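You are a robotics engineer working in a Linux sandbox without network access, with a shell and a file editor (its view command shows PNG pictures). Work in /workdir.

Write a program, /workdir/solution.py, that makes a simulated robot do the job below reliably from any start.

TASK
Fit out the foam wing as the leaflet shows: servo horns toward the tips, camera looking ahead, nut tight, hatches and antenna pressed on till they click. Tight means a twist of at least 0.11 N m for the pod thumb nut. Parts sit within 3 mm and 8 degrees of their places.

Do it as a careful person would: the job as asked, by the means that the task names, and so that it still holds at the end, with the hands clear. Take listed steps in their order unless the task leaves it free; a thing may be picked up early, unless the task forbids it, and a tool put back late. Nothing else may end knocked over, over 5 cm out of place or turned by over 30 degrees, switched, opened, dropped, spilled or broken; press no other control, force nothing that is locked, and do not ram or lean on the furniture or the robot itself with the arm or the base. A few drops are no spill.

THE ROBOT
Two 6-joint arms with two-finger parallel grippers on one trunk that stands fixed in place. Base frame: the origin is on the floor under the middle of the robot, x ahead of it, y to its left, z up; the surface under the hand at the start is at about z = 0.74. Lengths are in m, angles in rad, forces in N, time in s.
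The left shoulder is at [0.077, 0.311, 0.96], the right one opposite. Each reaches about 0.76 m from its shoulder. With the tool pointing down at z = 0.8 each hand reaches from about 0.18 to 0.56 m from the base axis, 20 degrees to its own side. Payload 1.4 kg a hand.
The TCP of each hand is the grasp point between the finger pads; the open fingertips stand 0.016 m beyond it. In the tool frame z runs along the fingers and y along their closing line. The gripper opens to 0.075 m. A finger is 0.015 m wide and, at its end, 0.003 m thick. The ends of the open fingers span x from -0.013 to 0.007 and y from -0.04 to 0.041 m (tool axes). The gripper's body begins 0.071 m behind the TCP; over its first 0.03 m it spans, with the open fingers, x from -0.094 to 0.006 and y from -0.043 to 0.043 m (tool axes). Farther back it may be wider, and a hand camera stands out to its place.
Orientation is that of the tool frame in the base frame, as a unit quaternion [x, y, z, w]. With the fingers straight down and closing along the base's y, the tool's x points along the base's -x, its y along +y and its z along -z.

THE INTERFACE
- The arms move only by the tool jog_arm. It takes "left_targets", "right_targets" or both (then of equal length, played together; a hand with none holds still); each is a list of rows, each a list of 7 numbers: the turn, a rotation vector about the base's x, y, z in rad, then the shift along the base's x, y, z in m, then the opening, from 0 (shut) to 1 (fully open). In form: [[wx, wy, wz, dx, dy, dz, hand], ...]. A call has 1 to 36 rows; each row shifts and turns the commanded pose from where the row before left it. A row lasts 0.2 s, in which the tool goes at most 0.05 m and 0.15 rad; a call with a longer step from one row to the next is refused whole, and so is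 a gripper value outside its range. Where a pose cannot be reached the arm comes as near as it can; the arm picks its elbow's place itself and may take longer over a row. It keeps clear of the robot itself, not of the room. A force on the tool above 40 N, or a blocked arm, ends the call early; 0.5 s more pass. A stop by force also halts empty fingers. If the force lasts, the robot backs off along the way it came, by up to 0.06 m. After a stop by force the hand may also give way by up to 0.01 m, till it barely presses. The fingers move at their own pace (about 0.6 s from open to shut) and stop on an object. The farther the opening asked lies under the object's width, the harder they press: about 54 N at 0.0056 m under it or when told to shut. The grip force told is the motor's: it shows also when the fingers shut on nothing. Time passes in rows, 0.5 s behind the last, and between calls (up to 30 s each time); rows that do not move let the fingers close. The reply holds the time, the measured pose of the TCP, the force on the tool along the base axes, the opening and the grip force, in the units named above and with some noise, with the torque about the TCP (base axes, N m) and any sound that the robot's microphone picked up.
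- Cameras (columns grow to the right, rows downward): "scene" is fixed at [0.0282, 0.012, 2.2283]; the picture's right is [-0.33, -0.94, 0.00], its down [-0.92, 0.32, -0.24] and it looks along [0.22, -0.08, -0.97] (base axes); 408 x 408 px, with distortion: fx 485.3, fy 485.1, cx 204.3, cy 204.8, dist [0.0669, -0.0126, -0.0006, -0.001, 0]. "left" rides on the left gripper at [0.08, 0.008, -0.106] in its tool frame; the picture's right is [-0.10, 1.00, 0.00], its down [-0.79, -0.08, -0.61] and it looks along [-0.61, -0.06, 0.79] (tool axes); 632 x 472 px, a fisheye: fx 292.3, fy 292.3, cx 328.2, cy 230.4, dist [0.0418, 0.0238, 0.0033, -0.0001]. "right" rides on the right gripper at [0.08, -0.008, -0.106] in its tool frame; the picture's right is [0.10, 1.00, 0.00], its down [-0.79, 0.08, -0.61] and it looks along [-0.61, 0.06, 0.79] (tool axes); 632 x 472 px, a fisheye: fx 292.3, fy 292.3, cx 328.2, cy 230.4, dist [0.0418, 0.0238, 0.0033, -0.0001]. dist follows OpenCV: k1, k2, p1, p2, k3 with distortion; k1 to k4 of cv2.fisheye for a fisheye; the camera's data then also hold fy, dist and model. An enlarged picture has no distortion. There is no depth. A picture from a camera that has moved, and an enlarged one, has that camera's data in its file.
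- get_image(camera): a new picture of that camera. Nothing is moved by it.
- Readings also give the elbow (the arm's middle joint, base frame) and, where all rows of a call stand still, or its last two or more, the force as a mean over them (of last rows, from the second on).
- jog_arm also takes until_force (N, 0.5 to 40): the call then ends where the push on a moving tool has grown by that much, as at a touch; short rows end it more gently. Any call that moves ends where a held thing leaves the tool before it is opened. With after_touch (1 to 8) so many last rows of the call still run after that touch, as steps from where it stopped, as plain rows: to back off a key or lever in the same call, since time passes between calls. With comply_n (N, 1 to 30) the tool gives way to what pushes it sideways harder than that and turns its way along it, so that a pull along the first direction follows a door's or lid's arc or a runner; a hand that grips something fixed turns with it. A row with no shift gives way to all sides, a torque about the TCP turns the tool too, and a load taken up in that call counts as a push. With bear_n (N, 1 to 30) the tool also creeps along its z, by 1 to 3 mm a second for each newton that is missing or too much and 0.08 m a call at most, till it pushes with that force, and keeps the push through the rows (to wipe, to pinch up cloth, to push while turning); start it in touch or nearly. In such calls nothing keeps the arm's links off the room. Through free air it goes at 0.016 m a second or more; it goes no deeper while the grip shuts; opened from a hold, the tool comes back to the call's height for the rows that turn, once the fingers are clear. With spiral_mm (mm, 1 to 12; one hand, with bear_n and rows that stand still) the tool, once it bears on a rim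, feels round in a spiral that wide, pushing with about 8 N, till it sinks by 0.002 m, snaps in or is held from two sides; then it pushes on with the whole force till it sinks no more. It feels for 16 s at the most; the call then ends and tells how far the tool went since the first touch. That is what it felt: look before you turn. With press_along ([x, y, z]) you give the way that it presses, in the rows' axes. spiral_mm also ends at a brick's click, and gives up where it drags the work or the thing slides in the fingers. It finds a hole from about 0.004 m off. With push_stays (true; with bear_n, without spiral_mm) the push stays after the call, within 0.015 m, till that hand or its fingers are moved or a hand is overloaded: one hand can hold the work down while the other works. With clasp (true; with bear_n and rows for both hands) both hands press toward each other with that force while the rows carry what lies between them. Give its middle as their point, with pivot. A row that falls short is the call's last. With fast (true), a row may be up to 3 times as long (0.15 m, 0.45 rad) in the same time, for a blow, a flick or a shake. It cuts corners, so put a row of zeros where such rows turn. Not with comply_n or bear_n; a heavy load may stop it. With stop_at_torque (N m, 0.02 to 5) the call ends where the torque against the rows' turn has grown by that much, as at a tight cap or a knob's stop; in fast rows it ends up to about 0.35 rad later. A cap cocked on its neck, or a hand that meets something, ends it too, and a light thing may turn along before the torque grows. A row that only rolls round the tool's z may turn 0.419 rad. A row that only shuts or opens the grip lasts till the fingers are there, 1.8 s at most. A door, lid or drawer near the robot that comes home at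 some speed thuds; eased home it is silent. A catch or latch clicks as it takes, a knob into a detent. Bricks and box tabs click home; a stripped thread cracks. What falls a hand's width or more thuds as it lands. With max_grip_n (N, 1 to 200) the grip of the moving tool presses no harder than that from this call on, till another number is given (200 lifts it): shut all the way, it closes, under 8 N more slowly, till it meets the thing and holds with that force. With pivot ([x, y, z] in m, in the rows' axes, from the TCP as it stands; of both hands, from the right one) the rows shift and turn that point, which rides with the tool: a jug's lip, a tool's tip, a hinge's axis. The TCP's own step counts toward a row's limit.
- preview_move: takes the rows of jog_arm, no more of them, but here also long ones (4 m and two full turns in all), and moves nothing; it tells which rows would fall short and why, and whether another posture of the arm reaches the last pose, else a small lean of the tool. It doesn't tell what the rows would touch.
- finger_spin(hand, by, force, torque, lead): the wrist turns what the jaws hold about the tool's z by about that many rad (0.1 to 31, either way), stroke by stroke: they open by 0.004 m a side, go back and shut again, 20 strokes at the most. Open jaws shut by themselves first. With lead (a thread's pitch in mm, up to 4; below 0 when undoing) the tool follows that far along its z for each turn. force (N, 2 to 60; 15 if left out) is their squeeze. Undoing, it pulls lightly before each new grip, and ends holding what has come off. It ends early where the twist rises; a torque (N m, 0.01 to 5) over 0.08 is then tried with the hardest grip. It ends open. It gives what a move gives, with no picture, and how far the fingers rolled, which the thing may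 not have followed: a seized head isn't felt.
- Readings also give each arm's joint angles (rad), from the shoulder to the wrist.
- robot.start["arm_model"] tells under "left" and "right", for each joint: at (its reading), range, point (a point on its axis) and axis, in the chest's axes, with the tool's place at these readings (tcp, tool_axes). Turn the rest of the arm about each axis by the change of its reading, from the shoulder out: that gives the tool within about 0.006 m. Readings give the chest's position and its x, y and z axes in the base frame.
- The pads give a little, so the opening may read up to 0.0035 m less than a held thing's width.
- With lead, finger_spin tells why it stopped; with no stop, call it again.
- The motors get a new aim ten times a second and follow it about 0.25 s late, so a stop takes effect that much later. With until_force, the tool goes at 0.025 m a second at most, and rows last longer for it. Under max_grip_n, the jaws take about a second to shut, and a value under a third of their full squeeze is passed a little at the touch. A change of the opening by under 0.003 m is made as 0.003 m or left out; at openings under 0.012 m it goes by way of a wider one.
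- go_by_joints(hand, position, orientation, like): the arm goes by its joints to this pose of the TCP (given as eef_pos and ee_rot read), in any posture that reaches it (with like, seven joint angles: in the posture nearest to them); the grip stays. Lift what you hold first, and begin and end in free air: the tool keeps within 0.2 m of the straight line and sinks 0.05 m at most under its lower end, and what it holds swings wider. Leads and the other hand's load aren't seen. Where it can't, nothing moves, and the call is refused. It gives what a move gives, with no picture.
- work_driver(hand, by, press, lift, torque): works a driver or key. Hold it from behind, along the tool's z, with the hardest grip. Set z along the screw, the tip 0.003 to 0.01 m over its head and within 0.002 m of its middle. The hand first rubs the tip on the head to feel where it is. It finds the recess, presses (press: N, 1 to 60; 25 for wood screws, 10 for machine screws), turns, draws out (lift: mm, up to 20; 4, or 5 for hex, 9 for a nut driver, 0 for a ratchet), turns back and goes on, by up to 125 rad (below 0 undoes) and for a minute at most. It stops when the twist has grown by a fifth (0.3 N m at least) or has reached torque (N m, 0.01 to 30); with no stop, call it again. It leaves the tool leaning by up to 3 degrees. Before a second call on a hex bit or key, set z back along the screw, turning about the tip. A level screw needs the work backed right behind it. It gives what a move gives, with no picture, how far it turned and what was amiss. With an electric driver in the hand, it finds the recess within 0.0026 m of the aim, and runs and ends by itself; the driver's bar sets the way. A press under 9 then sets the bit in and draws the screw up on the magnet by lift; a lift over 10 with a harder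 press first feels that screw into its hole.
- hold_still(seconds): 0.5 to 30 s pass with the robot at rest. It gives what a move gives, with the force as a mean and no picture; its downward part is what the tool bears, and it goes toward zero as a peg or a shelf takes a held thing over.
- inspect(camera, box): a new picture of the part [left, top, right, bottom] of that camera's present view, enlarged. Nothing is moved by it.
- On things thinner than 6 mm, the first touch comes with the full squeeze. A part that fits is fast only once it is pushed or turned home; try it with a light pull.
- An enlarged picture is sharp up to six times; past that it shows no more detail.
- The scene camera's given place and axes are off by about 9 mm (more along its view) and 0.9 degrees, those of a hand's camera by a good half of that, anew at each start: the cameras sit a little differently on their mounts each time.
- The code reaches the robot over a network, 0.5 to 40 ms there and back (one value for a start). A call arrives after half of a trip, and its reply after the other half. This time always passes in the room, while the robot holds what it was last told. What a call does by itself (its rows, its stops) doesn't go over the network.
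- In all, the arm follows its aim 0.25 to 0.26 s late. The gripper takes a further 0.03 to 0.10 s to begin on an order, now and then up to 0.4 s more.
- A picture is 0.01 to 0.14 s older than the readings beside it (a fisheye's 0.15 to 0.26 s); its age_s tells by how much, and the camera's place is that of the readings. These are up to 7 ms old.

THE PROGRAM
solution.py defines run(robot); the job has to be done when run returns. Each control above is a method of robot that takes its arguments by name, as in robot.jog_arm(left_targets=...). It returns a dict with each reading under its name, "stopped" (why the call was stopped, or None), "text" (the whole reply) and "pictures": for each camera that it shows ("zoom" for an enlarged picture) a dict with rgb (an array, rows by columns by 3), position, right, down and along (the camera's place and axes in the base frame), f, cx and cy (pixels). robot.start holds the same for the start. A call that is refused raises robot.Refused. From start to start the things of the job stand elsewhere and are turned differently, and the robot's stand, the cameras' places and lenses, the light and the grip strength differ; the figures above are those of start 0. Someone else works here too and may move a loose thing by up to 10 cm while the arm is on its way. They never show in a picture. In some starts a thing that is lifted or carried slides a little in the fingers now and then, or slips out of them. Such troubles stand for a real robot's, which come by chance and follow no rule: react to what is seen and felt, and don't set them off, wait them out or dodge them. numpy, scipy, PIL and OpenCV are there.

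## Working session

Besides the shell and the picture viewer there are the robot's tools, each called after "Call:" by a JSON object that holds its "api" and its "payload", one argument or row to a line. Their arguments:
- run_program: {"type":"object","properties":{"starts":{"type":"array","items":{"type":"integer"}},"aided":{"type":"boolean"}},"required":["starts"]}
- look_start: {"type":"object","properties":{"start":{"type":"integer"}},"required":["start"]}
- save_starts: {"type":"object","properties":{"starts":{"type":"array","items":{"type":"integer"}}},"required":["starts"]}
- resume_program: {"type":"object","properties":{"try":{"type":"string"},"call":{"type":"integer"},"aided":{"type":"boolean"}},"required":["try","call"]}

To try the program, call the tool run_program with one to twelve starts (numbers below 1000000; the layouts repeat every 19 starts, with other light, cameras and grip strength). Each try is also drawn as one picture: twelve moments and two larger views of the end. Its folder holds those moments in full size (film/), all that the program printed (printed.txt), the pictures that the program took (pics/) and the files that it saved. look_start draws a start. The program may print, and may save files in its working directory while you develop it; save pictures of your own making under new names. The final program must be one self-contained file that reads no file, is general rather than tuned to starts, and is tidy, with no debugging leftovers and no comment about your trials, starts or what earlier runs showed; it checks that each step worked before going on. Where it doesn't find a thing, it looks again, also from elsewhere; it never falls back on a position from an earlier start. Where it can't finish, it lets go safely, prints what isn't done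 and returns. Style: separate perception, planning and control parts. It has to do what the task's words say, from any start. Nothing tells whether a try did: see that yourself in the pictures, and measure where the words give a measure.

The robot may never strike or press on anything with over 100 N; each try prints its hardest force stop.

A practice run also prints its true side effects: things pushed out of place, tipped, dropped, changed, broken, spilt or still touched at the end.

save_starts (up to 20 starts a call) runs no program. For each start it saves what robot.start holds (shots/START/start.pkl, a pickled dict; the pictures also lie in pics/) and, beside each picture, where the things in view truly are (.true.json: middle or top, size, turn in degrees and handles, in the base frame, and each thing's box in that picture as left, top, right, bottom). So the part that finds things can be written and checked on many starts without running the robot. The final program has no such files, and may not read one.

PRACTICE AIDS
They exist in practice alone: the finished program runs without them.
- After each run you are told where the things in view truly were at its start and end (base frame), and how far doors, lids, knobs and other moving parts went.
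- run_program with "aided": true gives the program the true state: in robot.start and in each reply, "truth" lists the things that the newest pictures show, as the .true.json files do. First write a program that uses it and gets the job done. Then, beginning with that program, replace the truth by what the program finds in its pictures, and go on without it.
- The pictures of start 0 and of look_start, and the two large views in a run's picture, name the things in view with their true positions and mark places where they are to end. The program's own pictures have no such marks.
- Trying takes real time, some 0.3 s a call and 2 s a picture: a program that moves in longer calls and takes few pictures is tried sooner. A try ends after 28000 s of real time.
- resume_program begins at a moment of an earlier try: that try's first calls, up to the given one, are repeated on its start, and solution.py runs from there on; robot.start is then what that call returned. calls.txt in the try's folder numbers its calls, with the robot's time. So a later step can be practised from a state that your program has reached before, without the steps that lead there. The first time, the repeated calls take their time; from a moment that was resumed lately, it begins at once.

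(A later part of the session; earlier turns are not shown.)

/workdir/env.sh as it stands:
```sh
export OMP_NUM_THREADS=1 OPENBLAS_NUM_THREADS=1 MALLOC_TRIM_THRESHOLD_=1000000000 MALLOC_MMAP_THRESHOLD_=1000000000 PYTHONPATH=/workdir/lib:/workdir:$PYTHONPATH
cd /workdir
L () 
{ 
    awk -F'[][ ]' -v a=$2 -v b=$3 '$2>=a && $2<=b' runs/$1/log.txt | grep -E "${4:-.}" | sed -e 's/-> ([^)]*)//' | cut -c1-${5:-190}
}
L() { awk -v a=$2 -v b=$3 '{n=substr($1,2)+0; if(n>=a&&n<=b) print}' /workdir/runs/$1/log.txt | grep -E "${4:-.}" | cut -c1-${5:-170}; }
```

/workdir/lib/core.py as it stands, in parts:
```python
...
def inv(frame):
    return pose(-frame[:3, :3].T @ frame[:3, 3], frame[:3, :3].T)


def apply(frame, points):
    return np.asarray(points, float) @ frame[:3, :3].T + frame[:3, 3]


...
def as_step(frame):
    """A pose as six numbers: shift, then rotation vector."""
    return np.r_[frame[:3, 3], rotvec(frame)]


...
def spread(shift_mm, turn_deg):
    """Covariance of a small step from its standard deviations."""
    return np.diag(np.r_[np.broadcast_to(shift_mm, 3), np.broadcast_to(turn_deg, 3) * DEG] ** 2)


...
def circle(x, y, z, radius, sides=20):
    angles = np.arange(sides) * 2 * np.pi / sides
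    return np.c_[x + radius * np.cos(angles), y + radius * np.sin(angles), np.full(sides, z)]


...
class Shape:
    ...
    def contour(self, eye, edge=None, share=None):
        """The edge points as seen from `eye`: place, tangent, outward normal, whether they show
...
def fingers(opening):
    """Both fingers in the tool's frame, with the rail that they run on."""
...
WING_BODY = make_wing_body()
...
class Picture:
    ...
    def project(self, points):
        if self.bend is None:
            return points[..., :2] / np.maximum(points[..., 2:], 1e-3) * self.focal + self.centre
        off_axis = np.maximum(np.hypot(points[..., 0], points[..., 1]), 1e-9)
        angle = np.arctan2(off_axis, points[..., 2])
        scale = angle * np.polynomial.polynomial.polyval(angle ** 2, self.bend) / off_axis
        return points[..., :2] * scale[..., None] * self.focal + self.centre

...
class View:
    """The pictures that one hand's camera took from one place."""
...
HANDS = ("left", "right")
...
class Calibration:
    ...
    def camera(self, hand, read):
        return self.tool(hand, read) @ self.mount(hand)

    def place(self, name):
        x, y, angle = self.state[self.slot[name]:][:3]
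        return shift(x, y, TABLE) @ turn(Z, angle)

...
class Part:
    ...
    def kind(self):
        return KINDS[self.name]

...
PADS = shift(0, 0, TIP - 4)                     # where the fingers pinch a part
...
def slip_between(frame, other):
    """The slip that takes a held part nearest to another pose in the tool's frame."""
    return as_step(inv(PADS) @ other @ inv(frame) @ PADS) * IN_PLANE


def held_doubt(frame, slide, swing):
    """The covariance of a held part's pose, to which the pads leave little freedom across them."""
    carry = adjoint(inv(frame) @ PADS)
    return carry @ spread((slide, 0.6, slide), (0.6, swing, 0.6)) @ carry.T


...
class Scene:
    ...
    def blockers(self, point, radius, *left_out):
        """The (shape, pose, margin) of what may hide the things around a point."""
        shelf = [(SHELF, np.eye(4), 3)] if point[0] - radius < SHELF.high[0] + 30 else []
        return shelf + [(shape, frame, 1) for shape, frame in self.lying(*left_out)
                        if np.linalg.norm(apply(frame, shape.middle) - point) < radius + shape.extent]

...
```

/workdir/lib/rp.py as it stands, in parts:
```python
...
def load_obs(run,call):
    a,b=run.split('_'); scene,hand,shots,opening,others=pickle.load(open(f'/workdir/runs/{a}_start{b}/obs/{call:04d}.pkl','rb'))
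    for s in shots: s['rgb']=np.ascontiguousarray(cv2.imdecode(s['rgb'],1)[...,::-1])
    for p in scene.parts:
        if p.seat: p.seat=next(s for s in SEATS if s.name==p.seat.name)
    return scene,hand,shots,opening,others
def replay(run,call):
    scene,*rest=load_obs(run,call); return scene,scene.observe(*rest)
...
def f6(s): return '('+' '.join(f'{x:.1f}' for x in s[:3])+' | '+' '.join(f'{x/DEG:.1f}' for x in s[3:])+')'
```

View /workdir/v/a.png

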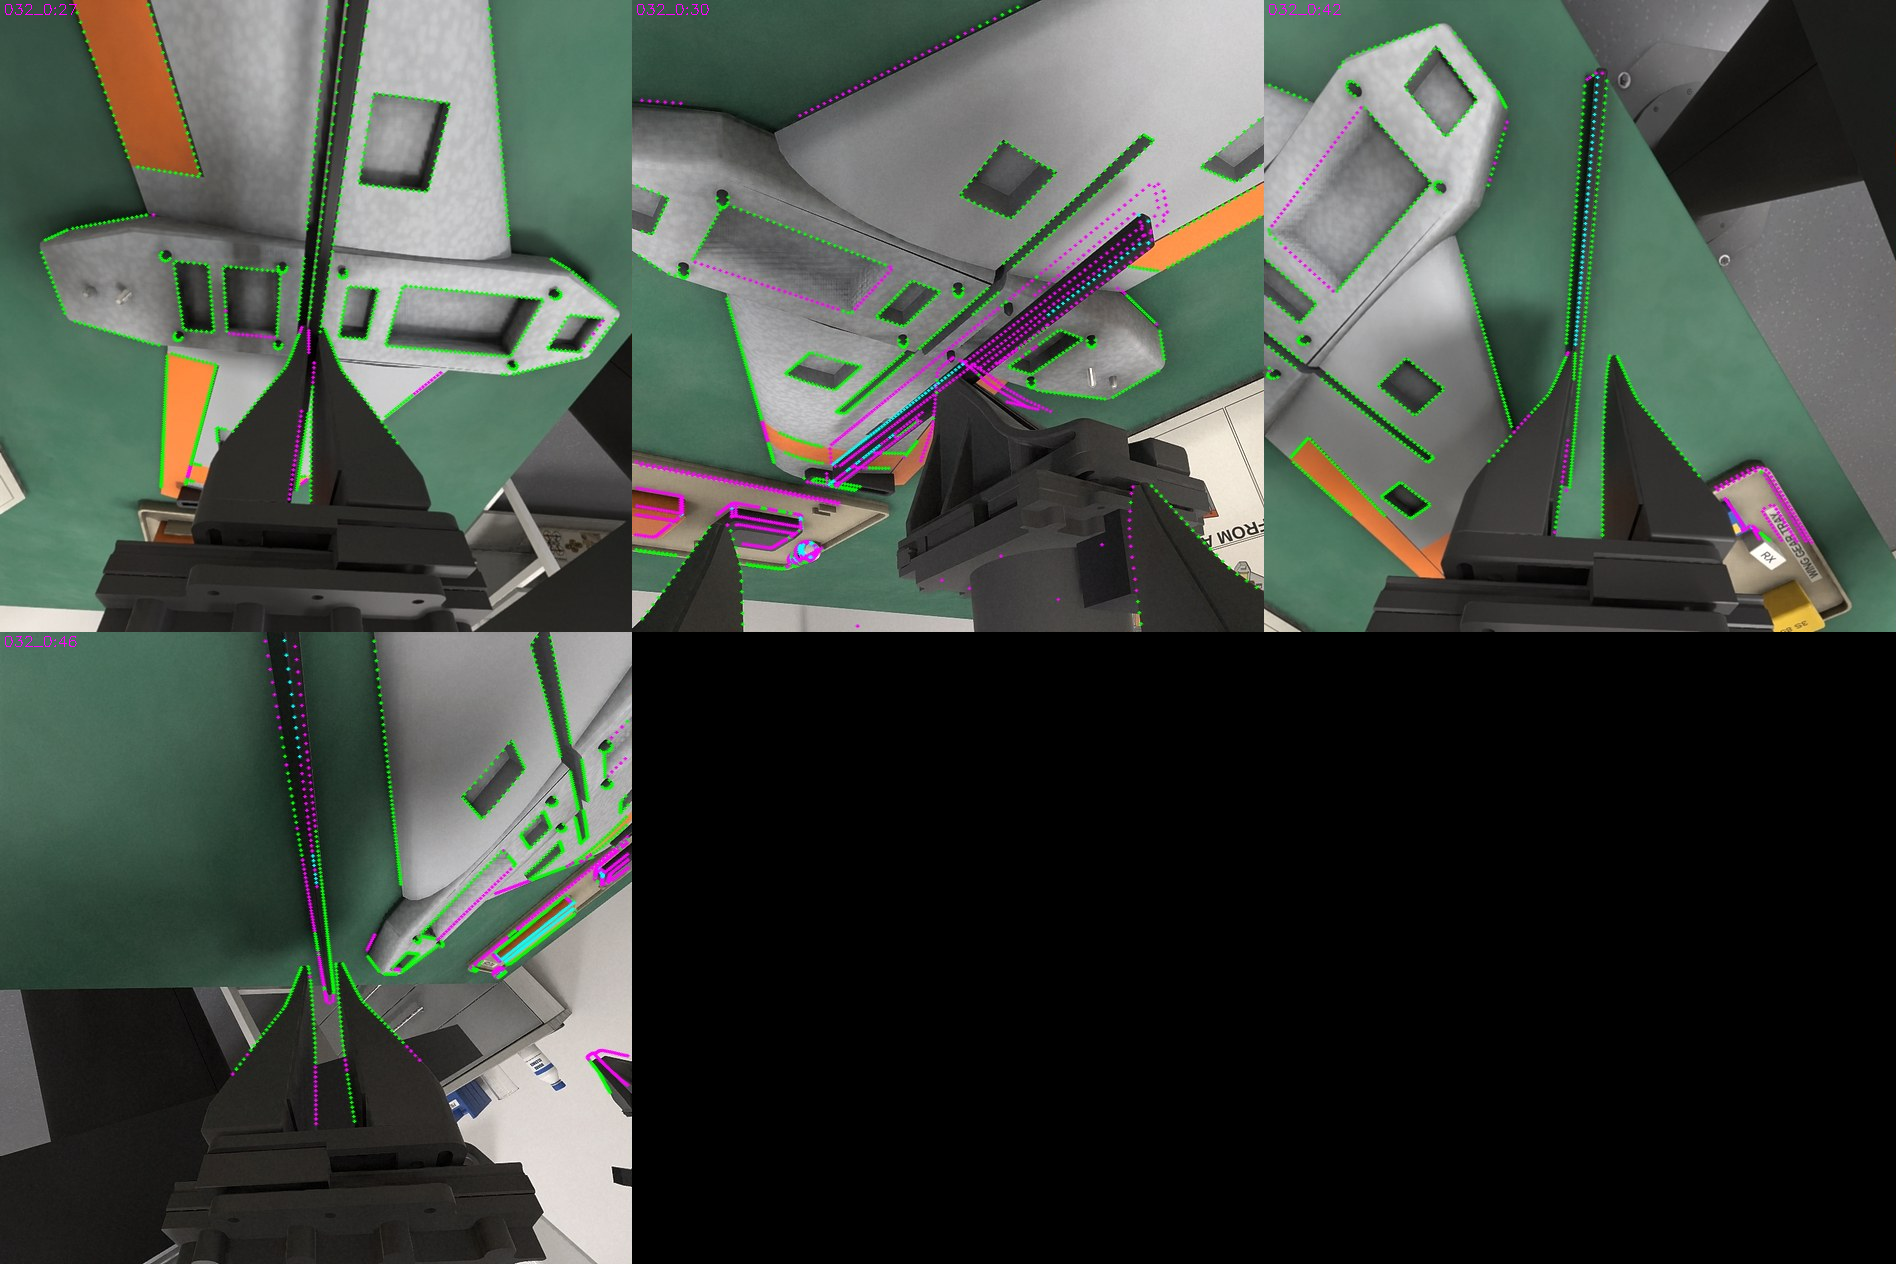

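```bash
cd /workdir; source env.sh; sed -n 1,79p src/g_scene.py; sed -n 112,301p src/g_scene.py
```

```text
# ======================================================================================
# Perception: what is known of the scene
# ======================================================================================


@dataclass(eq=False)
class Part:
    name: str                   # of its kind
    bearer: str = None          # a hand, or the wing or tray that it lies on or near; None while it is not found
    frame: np.ndarray = None    # its pose in the bearer's frame
    score: float = 0.0          # how well it has been seen where it is
    seat: Seat = None           # where it has been put in
    lost_at: np.ndarray = None  # where it was last known to be
    taken_from: np.ndarray = None   # where it lay before it was picked up
    gripped: np.ndarray = None      # its pose in the tool's frame when it was picked up
    blank: list = field(default_factory=list)       # the directions of its faces that showed no lettering
    oriented: bool = False      # whether it is known which face has the lettering
    clicked: bool = False       # whether it was heard to click home
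    in_doubt: bool = False      # whether it seems to have slipped in the fingers
    missed: int = 0             # how often the whole table was searched for it in vain
    askew: bool = False         # whether it has to be taken out of its seat again

    @property
    def kind(self):
        return KINDS[self.name]

    @property
    def lies(self):
        return self.bearer is not None and self.bearer not in HANDS


def camera_pose(shot):
    left, _, right = np.linalg.svd(np.array([shot["right"], shot["down"], shot["along"]], float).T)
    return pose(np.array(shot["position"]) * 1000, left @ right)


def tool_pose(reply, hand):
    return pose(np.array(reply[f"{hand}_eef_pos"]) * 1000, Rotation.from_quat(reply[f"{hand}_ee_rot"]).as_matrix())


PADS = shift(0, 0, TIP - 4)                     # where the fingers pinch a part
IN_PLANE = np.array([1, 0, 1, 0, 1, 0])         # the ways in which a part can slip between them
SLIPS = [np.array([x, 0, z, 0, angle * DEG, 0]) for x, z in ((0, 0), (0, 5), (-5, 0), (5, 0))
         for angle in (0, -12, 12, -25, 25, -40, 40)]


def slipped(frame, slip):
    return PADS @ from_step(slip) @ inv(PADS) @ frame


def slip_between(frame, other):
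    """The slip that takes a held part nearest to another pose in the tool's frame."""
    return as_step(inv(PADS) @ other @ inv(frame) @ PADS) * IN_PLANE


def held_doubt(frame, slide, swing):
    """The covariance of a held part's pose, to which the pads leave little freedom across them."""
    carry = adjoint(inv(frame) @ PADS)
    return carry @ spread((slide, 0.6, slide), (0.6, swing, 0.6)) @ carry.T


def nearest_symmetry(kind, frame, other):
    """The turn of a part in one pose that brings it nearest to another pose."""
    return min(kind.symmetries, key=lambda symmetry: gap(frame @ symmetry, other)[1])


def misfit(kind, seat, frame):
    """How a part with this pose in the wing lies off its seat, as a step in the wing's axes."""
    home = seat.frame @ nearest_symmetry(kind, seat.frame, frame)
    foot = np.r_[0, 0, 0 if frame[2, 2] > 0 else kind.shape.high[2]]
    return np.r_[apply(frame, foot) - apply(home, foot), rotvec(frame @ inv(home))]


def standing_out(part, points):
    """How far some points of a part in a seat lie over their places."""
    home = part.seat.frame @ nearest_symmetry(part.kind, part.seat.frame, part.frame)
    return (apply(part.frame, points) - apply(home, points))[:, 2]



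    def where(self, part):
        return self.calibration.place(part.bearer) @ part.frame

    def lay(self, part, frame):
        """Notes that a part lies in this pose."""
        middle = apply(frame, part.kind.shape.middle)
        on_wing = self.floor(middle) > TABLE + TRAY_FLOOR or not self.trays()
        part.bearer = "wing" if on_wing else min(self.trays(), key=lambda pair: gap(pair[1], frame)[0])[0].name
        part.frame = inv(self.calibration.place(part.bearer)) @ frame

    def lose(self, part, point):
        part.bearer, part.seat, part.score, part.lost_at = None, None, 0.0, point

    def load(self, hand):
        return next((part for part in self.parts if part.bearer == hand), None)

    def occupant(self, seat):
        return next((part for part in self.parts if part.seat is seat), None)

    def lying(self, *left_out):
        """The (shape, pose) of the parts that lie about or sit in the wing."""
        return [(part.kind.shape, self.where(part)) for part in self.parts if part.lies and part not in left_out]

    def trays(self):
        return [(tray, self.calibration.place(tray.name)) for tray in TRAYS.values() if tray.name in self.calibration.known]

    def furniture(self):
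        """The (shape, pose) of all that is not a part."""
        things = [(SHELF, np.eye(4))] + [(tray.body, frame) for tray, frame in self.trays()]
        things += [(WING_BODY, self.wing)] if "wing" in self.calibration.known else []
        return things + ([(LEAFLET, self.leaflet)] if self.leaflet is not None else [])

    def floor(self, point):
        """The height of what a part near this point would lie on."""
        for _, frame in self.trays():
            if np.all(np.abs(apply(inv(frame), point)[:2]) < TRAY.high[:2]):
                return TABLE + TRAY_FLOOR
        above = apply(inv(self.wing), (*point[:2], TABLE + 100))
        return TABLE + 100 - min(WING_BODY.entries(above, -Z[None]).min(), 100)

    def blockers(self, point, radius, *left_out):
        """The (shape, pose, margin) of what may hide the things around a point."""
        shelf = [(SHELF, np.eye(4), 3)] if point[0] - radius < SHELF.high[0] + 30 else []
        return shelf + [(shape, frame, 1) for shape, frame in self.lying(*left_out)
                        if np.linalg.norm(apply(frame, shape.middle) - point) < radius + shape.extent]

    def observe(self, hand, shots, opening, others):
        """Makes a view of a hand's pictures and corrects the calibration by the wing and the trays in it.
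        `others` are the (shape, pose) of the other arm."""
        read = camera_pose(shots[-1]) @ inv(self.nominal_mounts[hand])
        self.calibration.travel(hand, read)
        camera = self.calibration.camera(hand, read)
        blockers = [(fingers(round(opening)), inv(self.calibration.mounts[hand]), 1)]
        blockers += [(shape, inv(camera) @ frame, 3) for shape, frame in others if (inv(camera) @ frame)[2, 3] > 60]
        view = View([Picture(shot, self.balance.get(hand, (1, 1, 1))) for shot in shots], camera, blockers, hand, read)
        if part := self.load(hand):
            self.follow_load(view, part)
        self.wing_seen = "wing" in self.calibration.known and self.register(view, "wing", WING)
        for tray, frame in self.trays():
            if np.linalg.norm((frame - view.camera)[:2, 3]) < 270:      # from farther off, its rim is too fine
                self.register(view, tray.name, TRAY)
        return view

    def register(self, view, name, shape):
        """Fits the wing or a tray about where it is thought to be; tells whether it is there."""
        frame = self.calibration.place(name)
        doubt = 4 * self.calibration.doubt(view.hand, view.read, frame, name) + spread(1, 0.3)
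        error = math.sqrt(np.trace(doubt[:3, :3]) + np.trace(doubt[3:, 3:]) * 100 ** 2)
        blockers = self.blockers(frame[:3, 3], shape.extent)
        fit = view.fit(shape, frame, doubt, [reach for reach in (12, 6) if reach < 1.5 * error] + [3, 1.5, 1], blockers)
        for offset in ((0, 0, 0), (14, 0, 0), (-14, 0, 0), (0, 14, 0), (0, -14, 0), (0, 0, 12), (0, 0, -12)):
            if fit.seen > 200 and fit.support < 0.64:
                wider = doubt + spread((8, 8, 3), (0.5, 0.5, 3))
                other = view.fit(shape, frame @ shift(*offset), wider, (12, 6, 3, 1.5, 1), blockers, frame)
                fit = other if other.seen > 200 and other.support > fit.support + 0.05 else fit
        if fit.seen < 120 or fit.support < 0.6:
            return False
        self.calibration.learn(view.hand, view.read, name, inv(view.camera) @ fit.frame, fit.information)
        view.camera = self.calibration.camera(view.hand, view.read)
        return True

    def find_anew(self, view, name, side=0):
        """Searches a view for the wing, or for a tray on one side of it, without regard to where it was."""
        shape = WING if name == "wing" else TRAY
        frame, _ = search_wing(view) if name == "wing" else search_tray(view, self.wing, side)
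        fit = view.fit(shape, frame, spread(20, 5), (18, 12, 6, 3, 1.5), self.blockers(frame[:3, 3], shape.extent))
        if fit.seen < 500 or fit.support < 0.6 or name != "wing" and abs(fit.frame[2, 3] - TABLE) > 18:
            return False
        if name not in self.calibration.known:
            self.calibration.put(name, fit.frame)
        self.calibration.learn(view.hand, view.read, name, inv(view.camera) @ fit.frame, fit.information)
        view.camera = self.calibration.camera(view.hand, view.read)
        self.wing_seen |= name == "wing"
        return True

    def follow_load(self, view, part):
        """Measures how a hand holds its part."""
        mount = self.calibration.mount(view.hand)
        blockers = view.blockers + [(WING_BODY, inv(view.camera) @ self.wing, -1)]

        def fit_from(slip, slide, swing, reaches):
            guess = slipped(part.gripped, slip_between(part.gripped, part.frame) + slip)
            return fit_shape(view.pictures, part.kind.shape, inv(mount) @ guess, held_doubt(guess, slide, swing), reaches, blockers)

        def merit(fit):
            slip = slip_between(part.frame, mount @ fit.frame)
            return fit.support - 0.01 * np.linalg.norm(slip[:3]) - 0.002 * abs(slip[4]) / DEG

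        fit = fit_from(np.zeros(6), *((0.4, 0.7) if part.kind.slender else (1.5, 3)), (2.5, 1.2, 0.7))
        lowest = min(apply(view.camera @ fit.frame, part.kind.shape.corners), key=lambda corner: corner[2])
        if fit.support < part.score - 0.06 and not part.kind.thin and lowest[2] > self.floor(lowest) + 3:
            others = [fit_from(slip, 3, 8, (4, 2.5, 1.2, 0.7)) for slip in SLIPS]
            other = max((other for other in others if other.seen > 0.7 * fit.seen), key=merit, default=fit)
            part.in_doubt |= fit.support < 0.4 or merit(other) > merit(fit) + 0.02
            fit = other if merit(other) > merit(fit) + 0.02 else fit
        part.score = fit.support
        if fit.support > 0.4:
            part.frame = mount @ fit.frame
        view.blockers.append((part.kind.shape, inv(mount) @ part.frame, 1.5))

    def watch_load(self, view, part, tool):
        """Measures from the side how far a part in the other hand has slipped; tells whether it showed."""
        view = View(view.pictures, view.camera, [entry for entry in view.blockers if entry[0] is not part.kind.shape])
        blockers = self.blockers(tool[:3, 3], 120) + [(WING_BODY, self.wing, -1)]
        best = Fit(None, None)
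        for guess in [part.frame] + [slipped(part.gripped, slip) for slip in SLIPS]:
            fit = view.fit(part.kind.shape, tool @ guess, held_doubt(guess, 3, 6), (5, 3, 1.5, 0.8), blockers)
            best = fit if fit.support > best.support + 0.03 else best
            if best.support > 0.75:
                break
        if best.support < 0.5:
            return False
        part.frame = slipped(part.frame, slip_between(part.frame, inv(tool) @ best.frame))
        part.in_doubt, part.score = False, 0.0
        return True

    def locate(self, view, part, slack=16):
        """Finds a lying part anew near where it is thought to be; tells whether it is there."""
        kind, before = part.kind, self.where(part)
        point = apply(before, kind.spot)
        rest = view.behind(self.lying(part, *[other for other in self.parts if not other.seat]))
        score, frame = settle_on_edges(rest, kind, grounded(kind, before, self.floor(point), view.camera[:3, 3]))
        if score < max(CERTAIN, part.score - 0.03) or not part.oriented:
            other = identify(rest, kind, point, self.floor(point), slack, thorough=True)
            score, frame = other if other[0] > score + 0.02 else (score, frame)
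        if score < LIKELY:
            return False
        self.take_in(part, score, frame)
        self.read_lettering(view, part)
        return True

    def review(self, view, part):
        """Corrects the poses of the loose parts around a part."""
        for other in self.parts:
            if other.lies and other is not part and not other.seat and gap(self.where(other), self.where(part))[0] < 130:
                frame, seen = self.where(other), view.behind(self.lying(other))
                if seen.colours(apply(frame, other.kind.shape.corners)[None])[1].mean() > 0.7:
                    score, frame = settle_on_edges(seen, other.kind, frame)
                    if score > SURE:
                        self.lay(other, frame)

    def take_in(self, part, score, frame):
        """Notes a part's pose.  Of the poses that look alike, it keeps the one that it has had, if any."""
        kind = part.kind
        alike = [frame @ a @ b for a in kind.lookalikes for b in kind.symmetries] if part.lies else []
        same = [other for other in alike if max(gap(other, self.where(part)) * np.array([1, 60])) < 15]
        if same:
            frame = min(same, key=lambda other: gap(other, self.where(part))[1])
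        else:
            part.blank, part.oriented = [], False
        part.score = score
        self.lay(part, frame)

    def read_lettering(self, view, part):
        """Tells from a close view which of the poses that look alike is the true one, as far as it shows."""
        if not part.kind.lettering:
            part.oriented = True
            return
        frames = [self.where(part) @ other for other in part.kind.lookalikes]
        view = view.behind(self.lying(part))
        contrasts = [lettering_contrast(view, part.kind, frame) for frame in frames]
        if part.oriented and (contrasts[0] is None or contrasts[0] >= PRINT):
            return
        part.blank += [frame[:3, 2] for frame, contrast in zip(frames, contrasts) if contrast is not None and contrast < PRINT]
        printed = [frame for frame, contrast in zip(frames, contrasts) if contrast is not None and contrast >= PRINT]
        left = printed or [frame for frame in frames if all(frame[:3, 2] @ other < 0.8 for other in part.blank)] or frames[:1]
        self.lay(part, max(left, key=lambda frame: frame[2, 2]))
        part.oriented = len(left) == 1
```

```bash
cd /workdir; source env.sh; cat lib/rp.py; grep -n "def annotate" -A32 lib/devrun.py | head -60; grep -h "watch " runs/032_start*/log.txt | cut -c1-110 | awk '{$1="";$2="";print}' | head -90 | paste - - | cut -c1-150
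```

```text
"""offline replay of an observation"""
from cal import *
import core
def load_obs(run,call):
    a,b=run.split('_'); scene,hand,shots,opening,others=pickle.load(open(f'/workdir/runs/{a}_start{b}/obs/{call:04d}.pkl','rb'))
    for s in shots: s['rgb']=np.ascontiguousarray(cv2.imdecode(s['rgb'],1)[...,::-1])
    for p in scene.parts:
        if p.seat: p.seat=next(s for s in SEATS if s.name==p.seat.name)
    return scene,hand,shots,opening,others
def replay(run,call):
    scene,*rest=load_obs(run,call); return scene,scene.observe(*rest)
def part(scene,name): return next(p for p in scene.parts if p.name==name)
def f6(s): return '('+' '.join(f'{x:.1f}' for x in s[:3])+' | '+' '.join(f'{x/DEG:.1f}' for x in s[3:])+')'
  watch True (4.1 0.0 -3.2 | 0.0 0.6 0.0)	  watch True (-1.4 0.0 0.8 | -0.0 -0.3 -0.0)
  watch True (0.4 0.0 -1.3 | -0.0 0.5 0.0)	  watch True (0.9 -0.0 0.7 | -0.0 0.8 -0.0)
  watch True (1.2 -0.0 8.0 | 0.0 -1.6 0.0)	  watch True (-0.6 0.0 1.3 | 0.0 -0.8 -0.0)
  watch True (-1.4 -0.0 0.9 | 0.0 -0.8 0.0)	  watch True (-0.0 -0.0 -1.3 | -0.0 0.2 -0.0)
  watch True (2.1 -0.0 -1.3 | 0.0 1.5 -0.0)	  watch True (-1.6 -0.0 -1.1 | 0.0 -1.5 0.0)
  watch True (-1.0 -0.0 1.5 | -0.0 -0.5 0.0)	  watch True (-0.4 -0.0 0.6 | -0.0 -0.7 0.0)
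  watch True (0.2 -0.0 -0.1 | -0.0 -0.4 0.0)	  watch True (-0.6 -0.0 1.3 | -0.0 -0.3 0.0)
  watch True (-0.3 0.0 -2.4 | 0.0 0.1 -0.0)	  watch True (0.8 -0.0 0.6 | 0.0 -0.5 0.0)
  watch True (0.5 -0.0 -0.7 | 0.0 -0.3 0.0)	  watch True (1.9 -0.0 0.4 | 0.0 -0.1 0.0)
  watch True (-1.6 0.0 0.4 | -0.0 0.0 0.0)	  watch True (1.5 -0.0 0.2 | -0.0 -0.4 0.0)
  watch True (0.2 -0.0 0.6 | -0.0 -0.7 -0.0)	  watch True (-0.3 -0.0 0.7 | -0.0 -0.3 0.0)
  watch True (1.0 0.0 -0.4 | -0.0 -0.6 -0.0)	  watch True (0.4 -0.0 -2.0 | 0.0 0.4 -0.0)
  watch True (1.8 0.0 -0.2 | -0.0 -1.0 0.0)	  watch True (2.3 -0.0 -0.3 | 0.0 1.9 0.0)
  watch True (-4.3 -0.0 -0.2 | -0.0 -0.3 0.0)	  watch True (-0.3 -0.0 1.4 | -0.0 -0.4 0.0)
  watch True (-0.2 -0.0 1.0 | -0.0 -0.6 0.0)	  watch True (-0.1 -0.0 0.8 | -0.0 -0.8 0.0)
  watch True (-0.3 -0.0 1.0 | -0.0 -0.8 0.0)	  watch True (-3.1 -0.0 5.2 | 0.0 0.7 -0.0)
  watch True (1.4 -0.0 0.9 | -0.0 1.1 -0.0)	  watch True (1.3 0.0 -0.2 | -0.0 -0.1 0.0)
  watch True (0.6 0.0 -0.3 | 0.0 1.9 0.0)	  watch True (0.5 -0.0 1.7 | 0.0 -0.7 0.0)
  watch True (0.6 -0.0 0.7 | 0.0 -0.5 0.0)	  watch True (0.7 0.0 -0.4 | 0.0 0.6 -0.0)
  watch True (1.4 -0.0 0.7 | -0.0 0.5 -0.0)	  watch True (3.7 -0.0 -0.9 | -0.0 0.6 -0.0)
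  watch True (0.1 -0.0 0.6 | -0.0 -3.2 0.0)	  watch True (-1.0 -0.0 1.0 | -0.0 -0.8 0.0)
  watch True (-0.5 0.0 -1.7 | 0.0 0.1 -0.0)	  watch True (0.1 0.0 -2.2 | 0.0 1.2 0.0)
  watch True (1.0 -0.0 0.7 | -0.0 0.7 -0.0)	  watch True (-14.2 -0.0 1.6 | -0.0 3.5 0.0)
  watch True (3.1 0.0 -1.0 | -0.0 -0.4 -0.0)	  watch True (-0.7 -0.0 1.4 | 0.0 -0.7 0.0)
  watch True (0.2 -0.0 -0.5 | -0.0 0.9 -0.0)	  watch True (0.9 0.0 -0.7 | 0.0 -0.4 -0.0)
  watch True (-0.9 0.0 -0.3 | -0.0 0.9 0.0)	  watch True (-0.9 0.0 1.8 | 0.0 -0.3 -0.0)
  watch True (-3.3 -0.0 1.2 | -0.0 0.3 0.0)	  watch True (-0.3 -0.0 -2.5 | -0.0 0.2 0.0)
  watch True (-1.4 -0.0 0.1 | -0.0 0.7 0.0)	  watch True (-0.3 -0.0 -1.2 | 0.0 1.7 -0.0)
  watch True (-5.8 0.0 2.5 | 0.0 3.2 -0.0)	  watch True (-0.8 -0.0 1.9 | -0.0 -0.7 0.0)
  watch True (-1.5 0.0 -0.1 | 0.0 0.3 0.0)	  watch True (2.2 0.0 0.7 | -0.0 0.6 0.0)
  watch True (-1.1 0.0 1.8 | 0.0 -0.4 -0.0)	  watch True (0.6 -0.0 -0.4 | -0.0 0.4 0.0)
  watch True (0.3 0.0 -0.5 | 0.0 0.3 0.0)	
```

```bash
cd /workdir; source env.sh; grep -n "class View" -A42 src/*.py | cut -d- -f3- | head -70; cat > t20.py <<'E'
from rp import *
import sys
run,call=sys.argv[1].split(':'); call=int(call)
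scene,view=replay(run,call)
p=[p for p in scene.parts if p.bearer in HANDS][0]
tool=scene.calibration.place(p.bearer)
print(p.name,p.bearer,f6(slip_between(p.gripped,p.frame)),tool[:3,3].round(1), view.camera[:3,3].round(0),scene.wing_seen)
v=View(view.pictures, view.camera, [e for e in view.blockers if e[0] is not p.kind.shape])
bl=scene.blockers(tool[:3,3],120)+[(WING_BODY,scene.wing,-1)]
for name,doubt in (('held',held_doubt(p.frame,3,6)),('free',spread(4,2))):
  for reaches in ((5,3,1.5,.8),(10,5,3,1.5,.8)):
    fit=v.fit(p.kind.shape,tool@p.frame,doubt,reaches,bl)
    print(name,reaches,round(fit.support,2),round(fit.seen),f6(as_step(inv(PADS)@inv(tool)@fit.frame@inv(p.frame)@PADS)))
pic=view.pictures[0]; im=np.clip(pic.rgb,0,255).astype(np.uint8).copy()
def dr(shape,frame,c):
    fr=inv(view.camera)@frame; local,al,no,shows,cr=shape.contour(inv(fr)[:3,3])
    for q in pic.project(apply(fr,local[shows])): cv2.circle(im,(int(round(q[0])),int(round(q[1]))),0,c,-1)
dr(p.kind.shape,tool@p.frame,(255,0,0)); dr(p.kind.shape,fit.frame,(0,255,0)); dr(fingers(4),tool,(255,255,0))
cv2.imwrite('v/a.png',cv2.resize(im[...,::-1],None,fx=1.6,fy=1.6))
E
python3 t20.py 032_0:30
```

```text
src/e_search.py:7:class View:
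    """The pictures that one hand's camera took from one place."""
    pictures: list
    camera: np.ndarray          # the camera's pose in the base frame, as well as it is known
    blockers: list              # the hand and its load, as (shape, pose in the camera's frame, margin)
    hand: str = None
    read: np.ndarray = None     # the tool's pose as the arm read it

    def behind(self, things):
        """The same view, less what these (shape, pose) cover."""
        extra = [(shape, inv(self.camera) @ frame, 0) for shape, frame in things]
        return View(self.pictures, self.camera, self.blockers + extra, self.hand, self.read)

    def colours(self, points, blur=0.7):
        """The colours at points of the base frame, and whether these are in sight."""
        local = apply(inv(self.camera), points).reshape(-1, points.shape[-2], 3)
        colours, shown = np.zeros(local.shape, np.float32), np.zeros(local.shape[:2], bool)
        for picture in sorted(self.pictures, key=lambda picture: picture.focal[0]):
            holds = picture.holds(local, 1)
            colours[holds] = picture.sample(local, blur)[holds]
            shown |= holds
        return colours.reshape(points.shape), (shown & self.unblocked(local)).reshape(points.shape[:-1])

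    def free(self):
        """A map over the directions of sight: 1 where the blockers leave the view free."""
        mask = np.ones((640, 640), np.uint8)
        for shape, frame, _ in self.blockers:
            for solid in shape.solids:
                ends = solid.corners[solid.edges[:, :2]]
                points = np.vstack([ends[:, 0] + t * (ends[:, 1] - ends[:, 0]) for t in (0, 0.3, 0.7, 1)])
                cv2.fillConvexPoly(mask, cv2.convexHull(sight_map(apply(frame, points)).round().astype(np.int32)), 0)
        return cv2.erode(mask, None)

    def unblocked(self, local):
        return cv2.remap(self.free, sight_map(local), None, cv2.INTER_NEAREST) > 0

    def fit(self, shape, frame, covariance, reaches, blockers=(), prior=None):
        """Like fit_shape, with all poses in the base frame."""
        back = inv(self.camera)
        blockers = self.blockers + [(other, back @ place, margin) for other, place, margin in blockers]
        fit = fit_shape(self.pictures, shape, back @ frame, covariance, reaches, blockers,
                        None if prior is None else back @ prior)
spar right (0.0 0.0 0.3 | -0.0 -0.5 0.0) [ -0.  -0. 740.] [207. 121. 971.] True
held (5, 3, 1.5, 0.8) 0.0 0 (0.0 -0.0 -0.0 | 0.0 0.0 0.0)
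held (10, 5, 3, 1.5, 0.8) 0.0 0 (0.0 -0.0 -0.0 | 0.0 0.0 0.0)
free (5, 3, 1.5, 0.8) 0.0 0 (0.0 -0.0 -0.0 | 0.0 0.0 0.0)
free (10, 5, 3, 1.5, 0.8) 0.0 0 (0.0 -0.0 -0.0 | 0.0 0.0 0.0)
```

View /workdir/v/a.png

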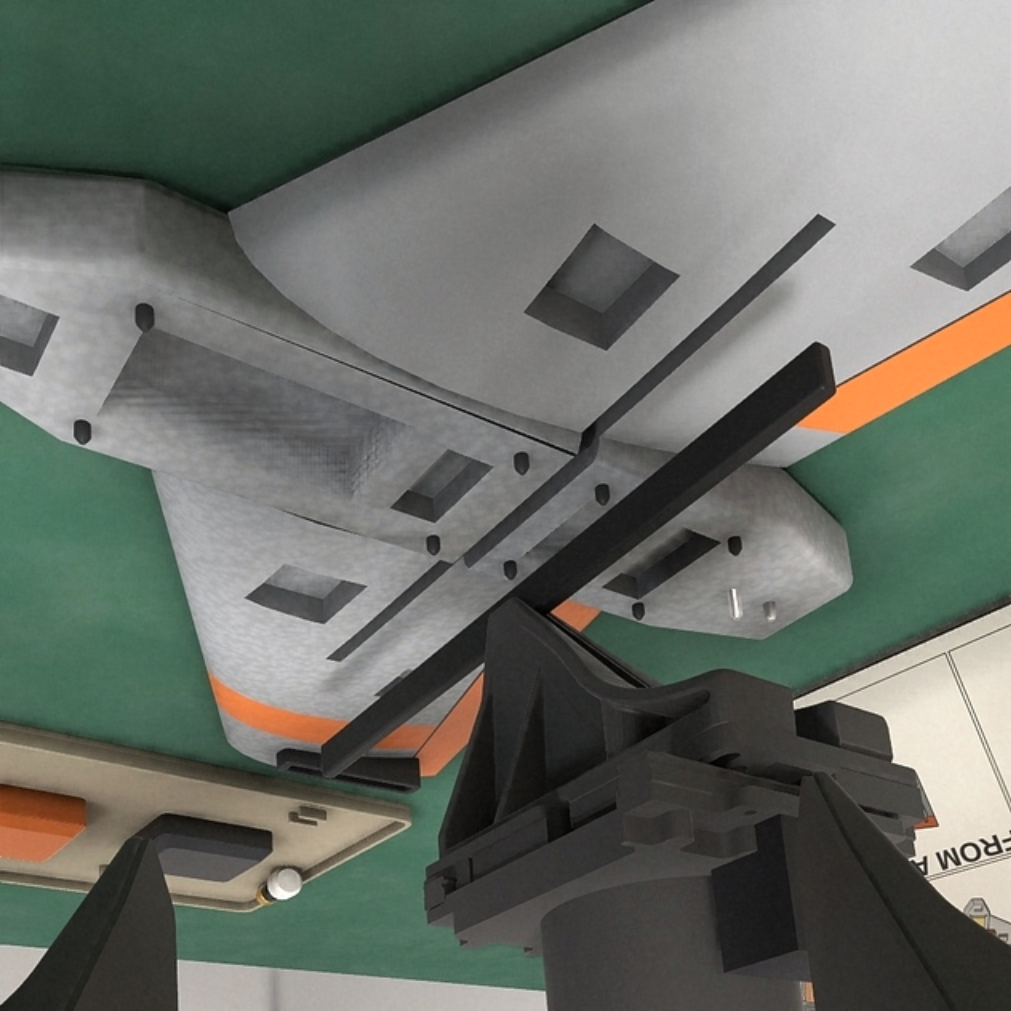

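```bash
cd /workdir; source env.sh; sed -n 1,200p src/j_arm.py | grep -v '^$' | sed -n 5,175p
```

```text
    """A step did not work as planned."""
class Slip(Trouble):
    """A part has left the fingers."""
class Rig:
    """The robot, with what is known of it and of the scene."""
    def __init__(self, robot):
        self.robot, self.reply, self.clicks = robot, robot.start, 0
        chest = np.array(robot.start["chest position"])
        kinematics = {hand: Kinematics(robot.start["arm_model"][hand], chest) for hand in HANDS}
        mounts = {hand: inv(tool_pose(robot.start, hand)) @ camera_pose(robot.start["pictures"][hand]) for hand in HANDS}
        self.calibration = Calibration(kinematics, dict(mounts), ["wing"] + [tray.name for tray in TRAYS.values()])
        self.scene = Scene(self.calibration, mounts)
        self.planner = Planner(self.scene)
        self.arms = {hand: Arm(self, hand, Picture(robot.start["pictures"][hand])) for hand in HANDS}
    def call(self, control, **arguments):
        try:
            reply = getattr(self.robot, control)(**arguments)
        except self.robot.Refused as refusal:
            raise Trouble(f"{control} was refused: {refusal}") from refusal
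        if "left_eef_pos" in reply:
            self.reply = reply
        self.clicks += any("heard" in line and ("click" in line or "snap" in line) for line in reply["text"].splitlines())
        return reply
class Arm:
    """One arm.  Poses are true ones; the calibration turns them into what the motors read."""
    ROW_SHIFT, ROW_TURN, MOST_ROWS = 45.0, 0.14, 36
    def __init__(self, rig, hand, lens):
        self.rig, self.hand, self.lens = rig, hand, lens
        self.opening = FULL_OPENING     # as last asked for
        self.grip_width = 0.0           # of what the fingers hold
    @property
    def other(self):
        return next(arm for arm in self.rig.arms.values() if arm is not self)
    @property
    def read(self):
        return tool_pose(self.rig.reply, self.hand)
    @property
    def tool(self):
        return self.rig.calibration.tool(self.hand, self.read)
    @property
    def width(self):
        return 1000 * self.rig.reply[f"{self.hand}_gripper_width"]
    @property
    def force(self):
        return np.array(self.rig.reply[f"{self.hand}_contact_force"])
    def as_obstacles(self):
        part = self.rig.scene.load(self.hand)
        load = [(part.kind.shape, self.tool @ part.frame)] if part else []
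        return arm_obstacles(self.rig.calibration.kinematics[self.hand], self.tool, self.width) + load
    def jog(self, steps, **options):
        """Sends steps (shift, rotation vector) as rows; tells why they were stopped, if they were."""
        rows = [[*map(float, step[3:]), *(float(value) / 1000 for value in step[:3]), self.opening / FULL_OPENING] for step in steps]
        for first in range(0, len(rows), self.MOST_ROWS):
            reply = self.rig.call("jog_arm", **{f"{self.hand}_targets": rows[first:first + self.MOST_ROWS]}, **options)
            self.mind_load()
            if reply["stopped"]:
                return reply["stopped"]
        return None
    def mind_load(self):
        part = self.rig.scene.load(self.hand)
        if part and self.width < max(0.4 * self.grip_width, self.grip_width - 12):
            self.rig.scene.lose(part, self.tool[:3, 3])
            raise Slip(f"the {part.name} slipped out of the fingers")
    def steps_through(self, tools, stride, swing):
        """Even steps from where the arm is through a list of poses."""
        reads = np.array([self.read, *self.rig.calibration.reading(self.hand, np.array(tools))])
        turns = Rotation.from_matrix(reads[:, :3, :3])
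        effort = np.maximum(np.linalg.norm(np.diff(reads[:, :3, 3], axis=0), axis=1) / stride,
                            (turns[1:] * turns[:-1].inv()).magnitude() / swing)
        along = np.r_[0, np.cumsum(effort + 1e-6)]
        marks = np.linspace(0, along[-1], math.ceil(along[-1]) + 1)
        places, turns = np.c_[[np.interp(marks, along, column) for column in reads[:, :3, 3].T]].T, Slerp(along, turns)(marks)
        return np.c_[np.diff(places, axis=0), (turns[1:] * turns[:-1].inv()).as_rotvec()]
    def move(self, *tools, stride=ROW_SHIFT, swing=ROW_TURN, **options):
        return self.jog(self.steps_through(tools, stride, swing), **options)
    def settle(self, tool, tolerance, tries=3):
        """Corrects the arm's place until the fingertips are within a tolerance of where they should be."""
        for _ in range(tries):
            distance, angle = gap(self.tool @ shift(0, 0, TIP), tool @ shift(0, 0, TIP))
            if distance < tolerance and angle < 0.02 * tolerance:
                break
            self.move(tool)
    def route(self, goal):
        return self.rig.planner.route(self.hand, self.tool, goal, max(self.width, self.opening), self.other.as_obstacles())
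    def travel(self, goal):
        """Goes to a pose by a route that is clear of everything."""
        if max(gap(self.tool, goal) * np.array([1, 100])) < 4:
            return
        route = self.route(goal)
        if route is None:
            raise Trouble(f"there is no free way for the {self.hand} arm")
        stopped = self.move(*route)
        if stopped or max(gap(self.tool, goal) * np.array([1, 100])) > 25:
            raise Trouble(f"the {self.hand} arm did not arrive: {stopped or 'it fell short'}")
    def park(self):
        if gap(self.tool, goal := self.rig.planner.parking(self.hand))[0] > 20:
            self.travel(goal)
    def set_opening(self, opening, **options):
        self.opening = float(np.clip(opening, 0, FULL_OPENING))
        self.jog([np.zeros(6)], **options)
    def press_down(self, force):
        """Presses straight down until the force is reached; tells whether something clicked."""
        clicks = self.rig.clicks
        self.jog([np.r_[0, 0, -5, 0, 0, 0]] * math.ceil(force * 0.6 + 2), until_force=force)
        self.rig.calibration.shake(self.hand)
        return self.rig.clicks > clicks
    def feel_in(self, force):
        """Feels a held part onto its post and presses it; tells whether something clicked."""
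        clicks = self.rig.clicks
        self.jog([np.zeros(6)] * 8, bear_n=force, spiral_mm=3)
        self.press_down(2)
        return self.rig.clicks > clicks
    def rolls(self, way, tool=None):
        return self.rig.planner.rolls(self.hand, self.tool if tool is None else tool, way, self.width, self.other.as_obstacles())
    def shoot(self, *focuses):
        """A picture, and an enlarged one of each (point, radius)."""
        time.sleep(0.35)        # pictures are older than the readings
        shots = [self.rig.call("get_image", camera=self.hand)["pictures"][self.hand]]
        back = inv(self.rig.calibration.camera(self.hand, self.read))
        for point, radius in focuses:
            local = apply(back, point)
            if self.lens.holds(local):
                half = int(np.clip(radius / self.lens.pixel_size(local), 53, 200))
                centre = np.clip(self.lens.project(local), half, self.lens.size - half).astype(int)
                box = [*(centre - half).tolist(), *(centre + half).tolist()]
                shots.insert(0, self.rig.call("inspect", camera=self.hand, box=box)["pictures"]["zoom"])
        return shots
    def look(self, *focuses):
        return self.rig.scene.observe(self.hand, self.shoot(*focuses), self.width, self.other.as_obstacles())
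    def look_at(self, point, distance, focuses, used=(), ways=DOWN):
        """Goes to where the camera sees a point well and looks; gives None if there is no such place."""
        others = self.other.as_obstacles()
        choices = [self.rig.planner.viewpoint(self.hand, point, distance * farther, others, used, ways) + (farther,)
                   for farther in (1, 1.25, 1.6, 2)]
        for _, tool, _ in sorted(choices, key=lambda choice: choice[0] + 2.5 * choice[2]):
            if tool is not None and self.route(tool) is not None:
                self.travel(tool)
                return self.look(*focuses)
        return None
    def rise(self, height, way=Z):
        goal = shift(*height * way) @ self.tool
        for _ in range(3):
            self.move(goal, stride=15)
            if (goal - self.tool)[:3, 3] @ way < 12:
                break
```

```bash
cd /workdir; source env.sh; grep -n "def arm_obstacles" -A14 src/h_arm.py; grep -n "def \|self.last\|self.read" src/f_calibration.py | head -30; python3 - <<'E'
from rp import *
scene,hand,shots,opening,others=load_obs('032_0',30)
for sh,fr in others: print(len(sh.solids),fr[:3,3].round(0))
E
```

```text
124:def arm_obstacles(kinematics, tool, opening):
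125-    """An arm as a list of (shape, pose)."""
126-    links = kinematics.links(tool)
127-    centres = [*links, *np.linspace(kinematics.base, links[0], 4, endpoint=False)]
128-    return [(fingers(round(opening)), tool), (HAND_BACK, tool)] + [(LINK, shift(*centre)) for centre in centres]
129-
130-
131-HAND_BACK = Shape([box(-82, -6, -38, 38, -200, -101, "black"), box(-6, 112, -24, 24, -150, -92, "black")], spacing=1000)
132-LINK = Shape([lathe([(44, -72), (75, -31), (75, 31), (44, 72)], "black", sides=8)], spacing=1000)
133-
134-
135-class Obstacles:
136-    """The table and some shapes on or over it."""
137-
138-    def __init__(self, things):
14:    def __init__(self, kinematics, mounts, things):
21:        self.known, self.last_read = set(), {}
23:    def tool(self, hand, read):
33:    def reading(self, hand, tool):
40:    def margin(self, hand, tool):
48:    def mount(self, hand):
51:    def camera(self, hand, read):
54:    def place(self, name):
58:    def put(self, name, frame):
67:    def supposing(self, name, frame):
74:    def loosen(self, name, millimetres, degrees):
78:    def shake(self, hand):
83:    def travel(self, hand, read):
85:        distance, angle = gap(self.last_read.get(hand, read), read)
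86:        self.last_read[hand], kept = read, 0.9 * math.exp(-distance / 150 - angle)
93:    def sensitivity(self, hand, read, frame, name=None):
102:    def doubt(self, hand, read, frame, name=None):
106:    def learn(self, hand, read, name, seen, information):
124:def fit_mount(pictures, nominal, opening):
133:def foam_balance(view, wing):
17 [ 404. -113.  813.]
2 [ 404. -113.  813.]
1 [ 215. -194. 1164.]
1 [ 262. -162. 1136.]
1 [ 308. -131. 1108.]
1 [ 355.  -99. 1080.]
1 [ 402.  -67. 1052.]
1 [402. -67. 978.]
1 [  60. -300.  960.]
1 [  99. -274. 1011.]
1 [ 137. -247. 1062.]
1 [ 176. -221. 1113.]
1 [ 403. -112.  790.]
```

```bash
cd /workdir; source env.sh; sed -i 's/^scene,view=replay(run,call)/scene,*rest=load_obs(run,call); view=scene.observe(*rest)/; s/^tool=scene.calibration.place(p.bearer)/tool=rest[-1][0][1]/' t20.py; python3 t20.py 032_0:30
```

```text
spar right (0.0 0.0 0.3 | -0.0 -0.5 0.0) [ 403.6 -113.   812.7] [207. 121. 971.] True
held (5, 3, 1.5, 0.8) 0.7 252 (3.7 -1.3 -3.4 | 1.5 0.9 0.1)
held (10, 5, 3, 1.5, 0.8) 0.71 187 (2.3 -0.2 -4.3 | -0.0 0.5 -0.6)
free (5, 3, 1.5, 0.8) 0.7 187 (0.9 -0.7 -3.9 | -0.3 1.1 -0.0)
free (10, 5, 3, 1.5, 0.8) 0.71 179 (2.0 -0.5 -4.0 | -0.2 0.7 -0.4)
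```

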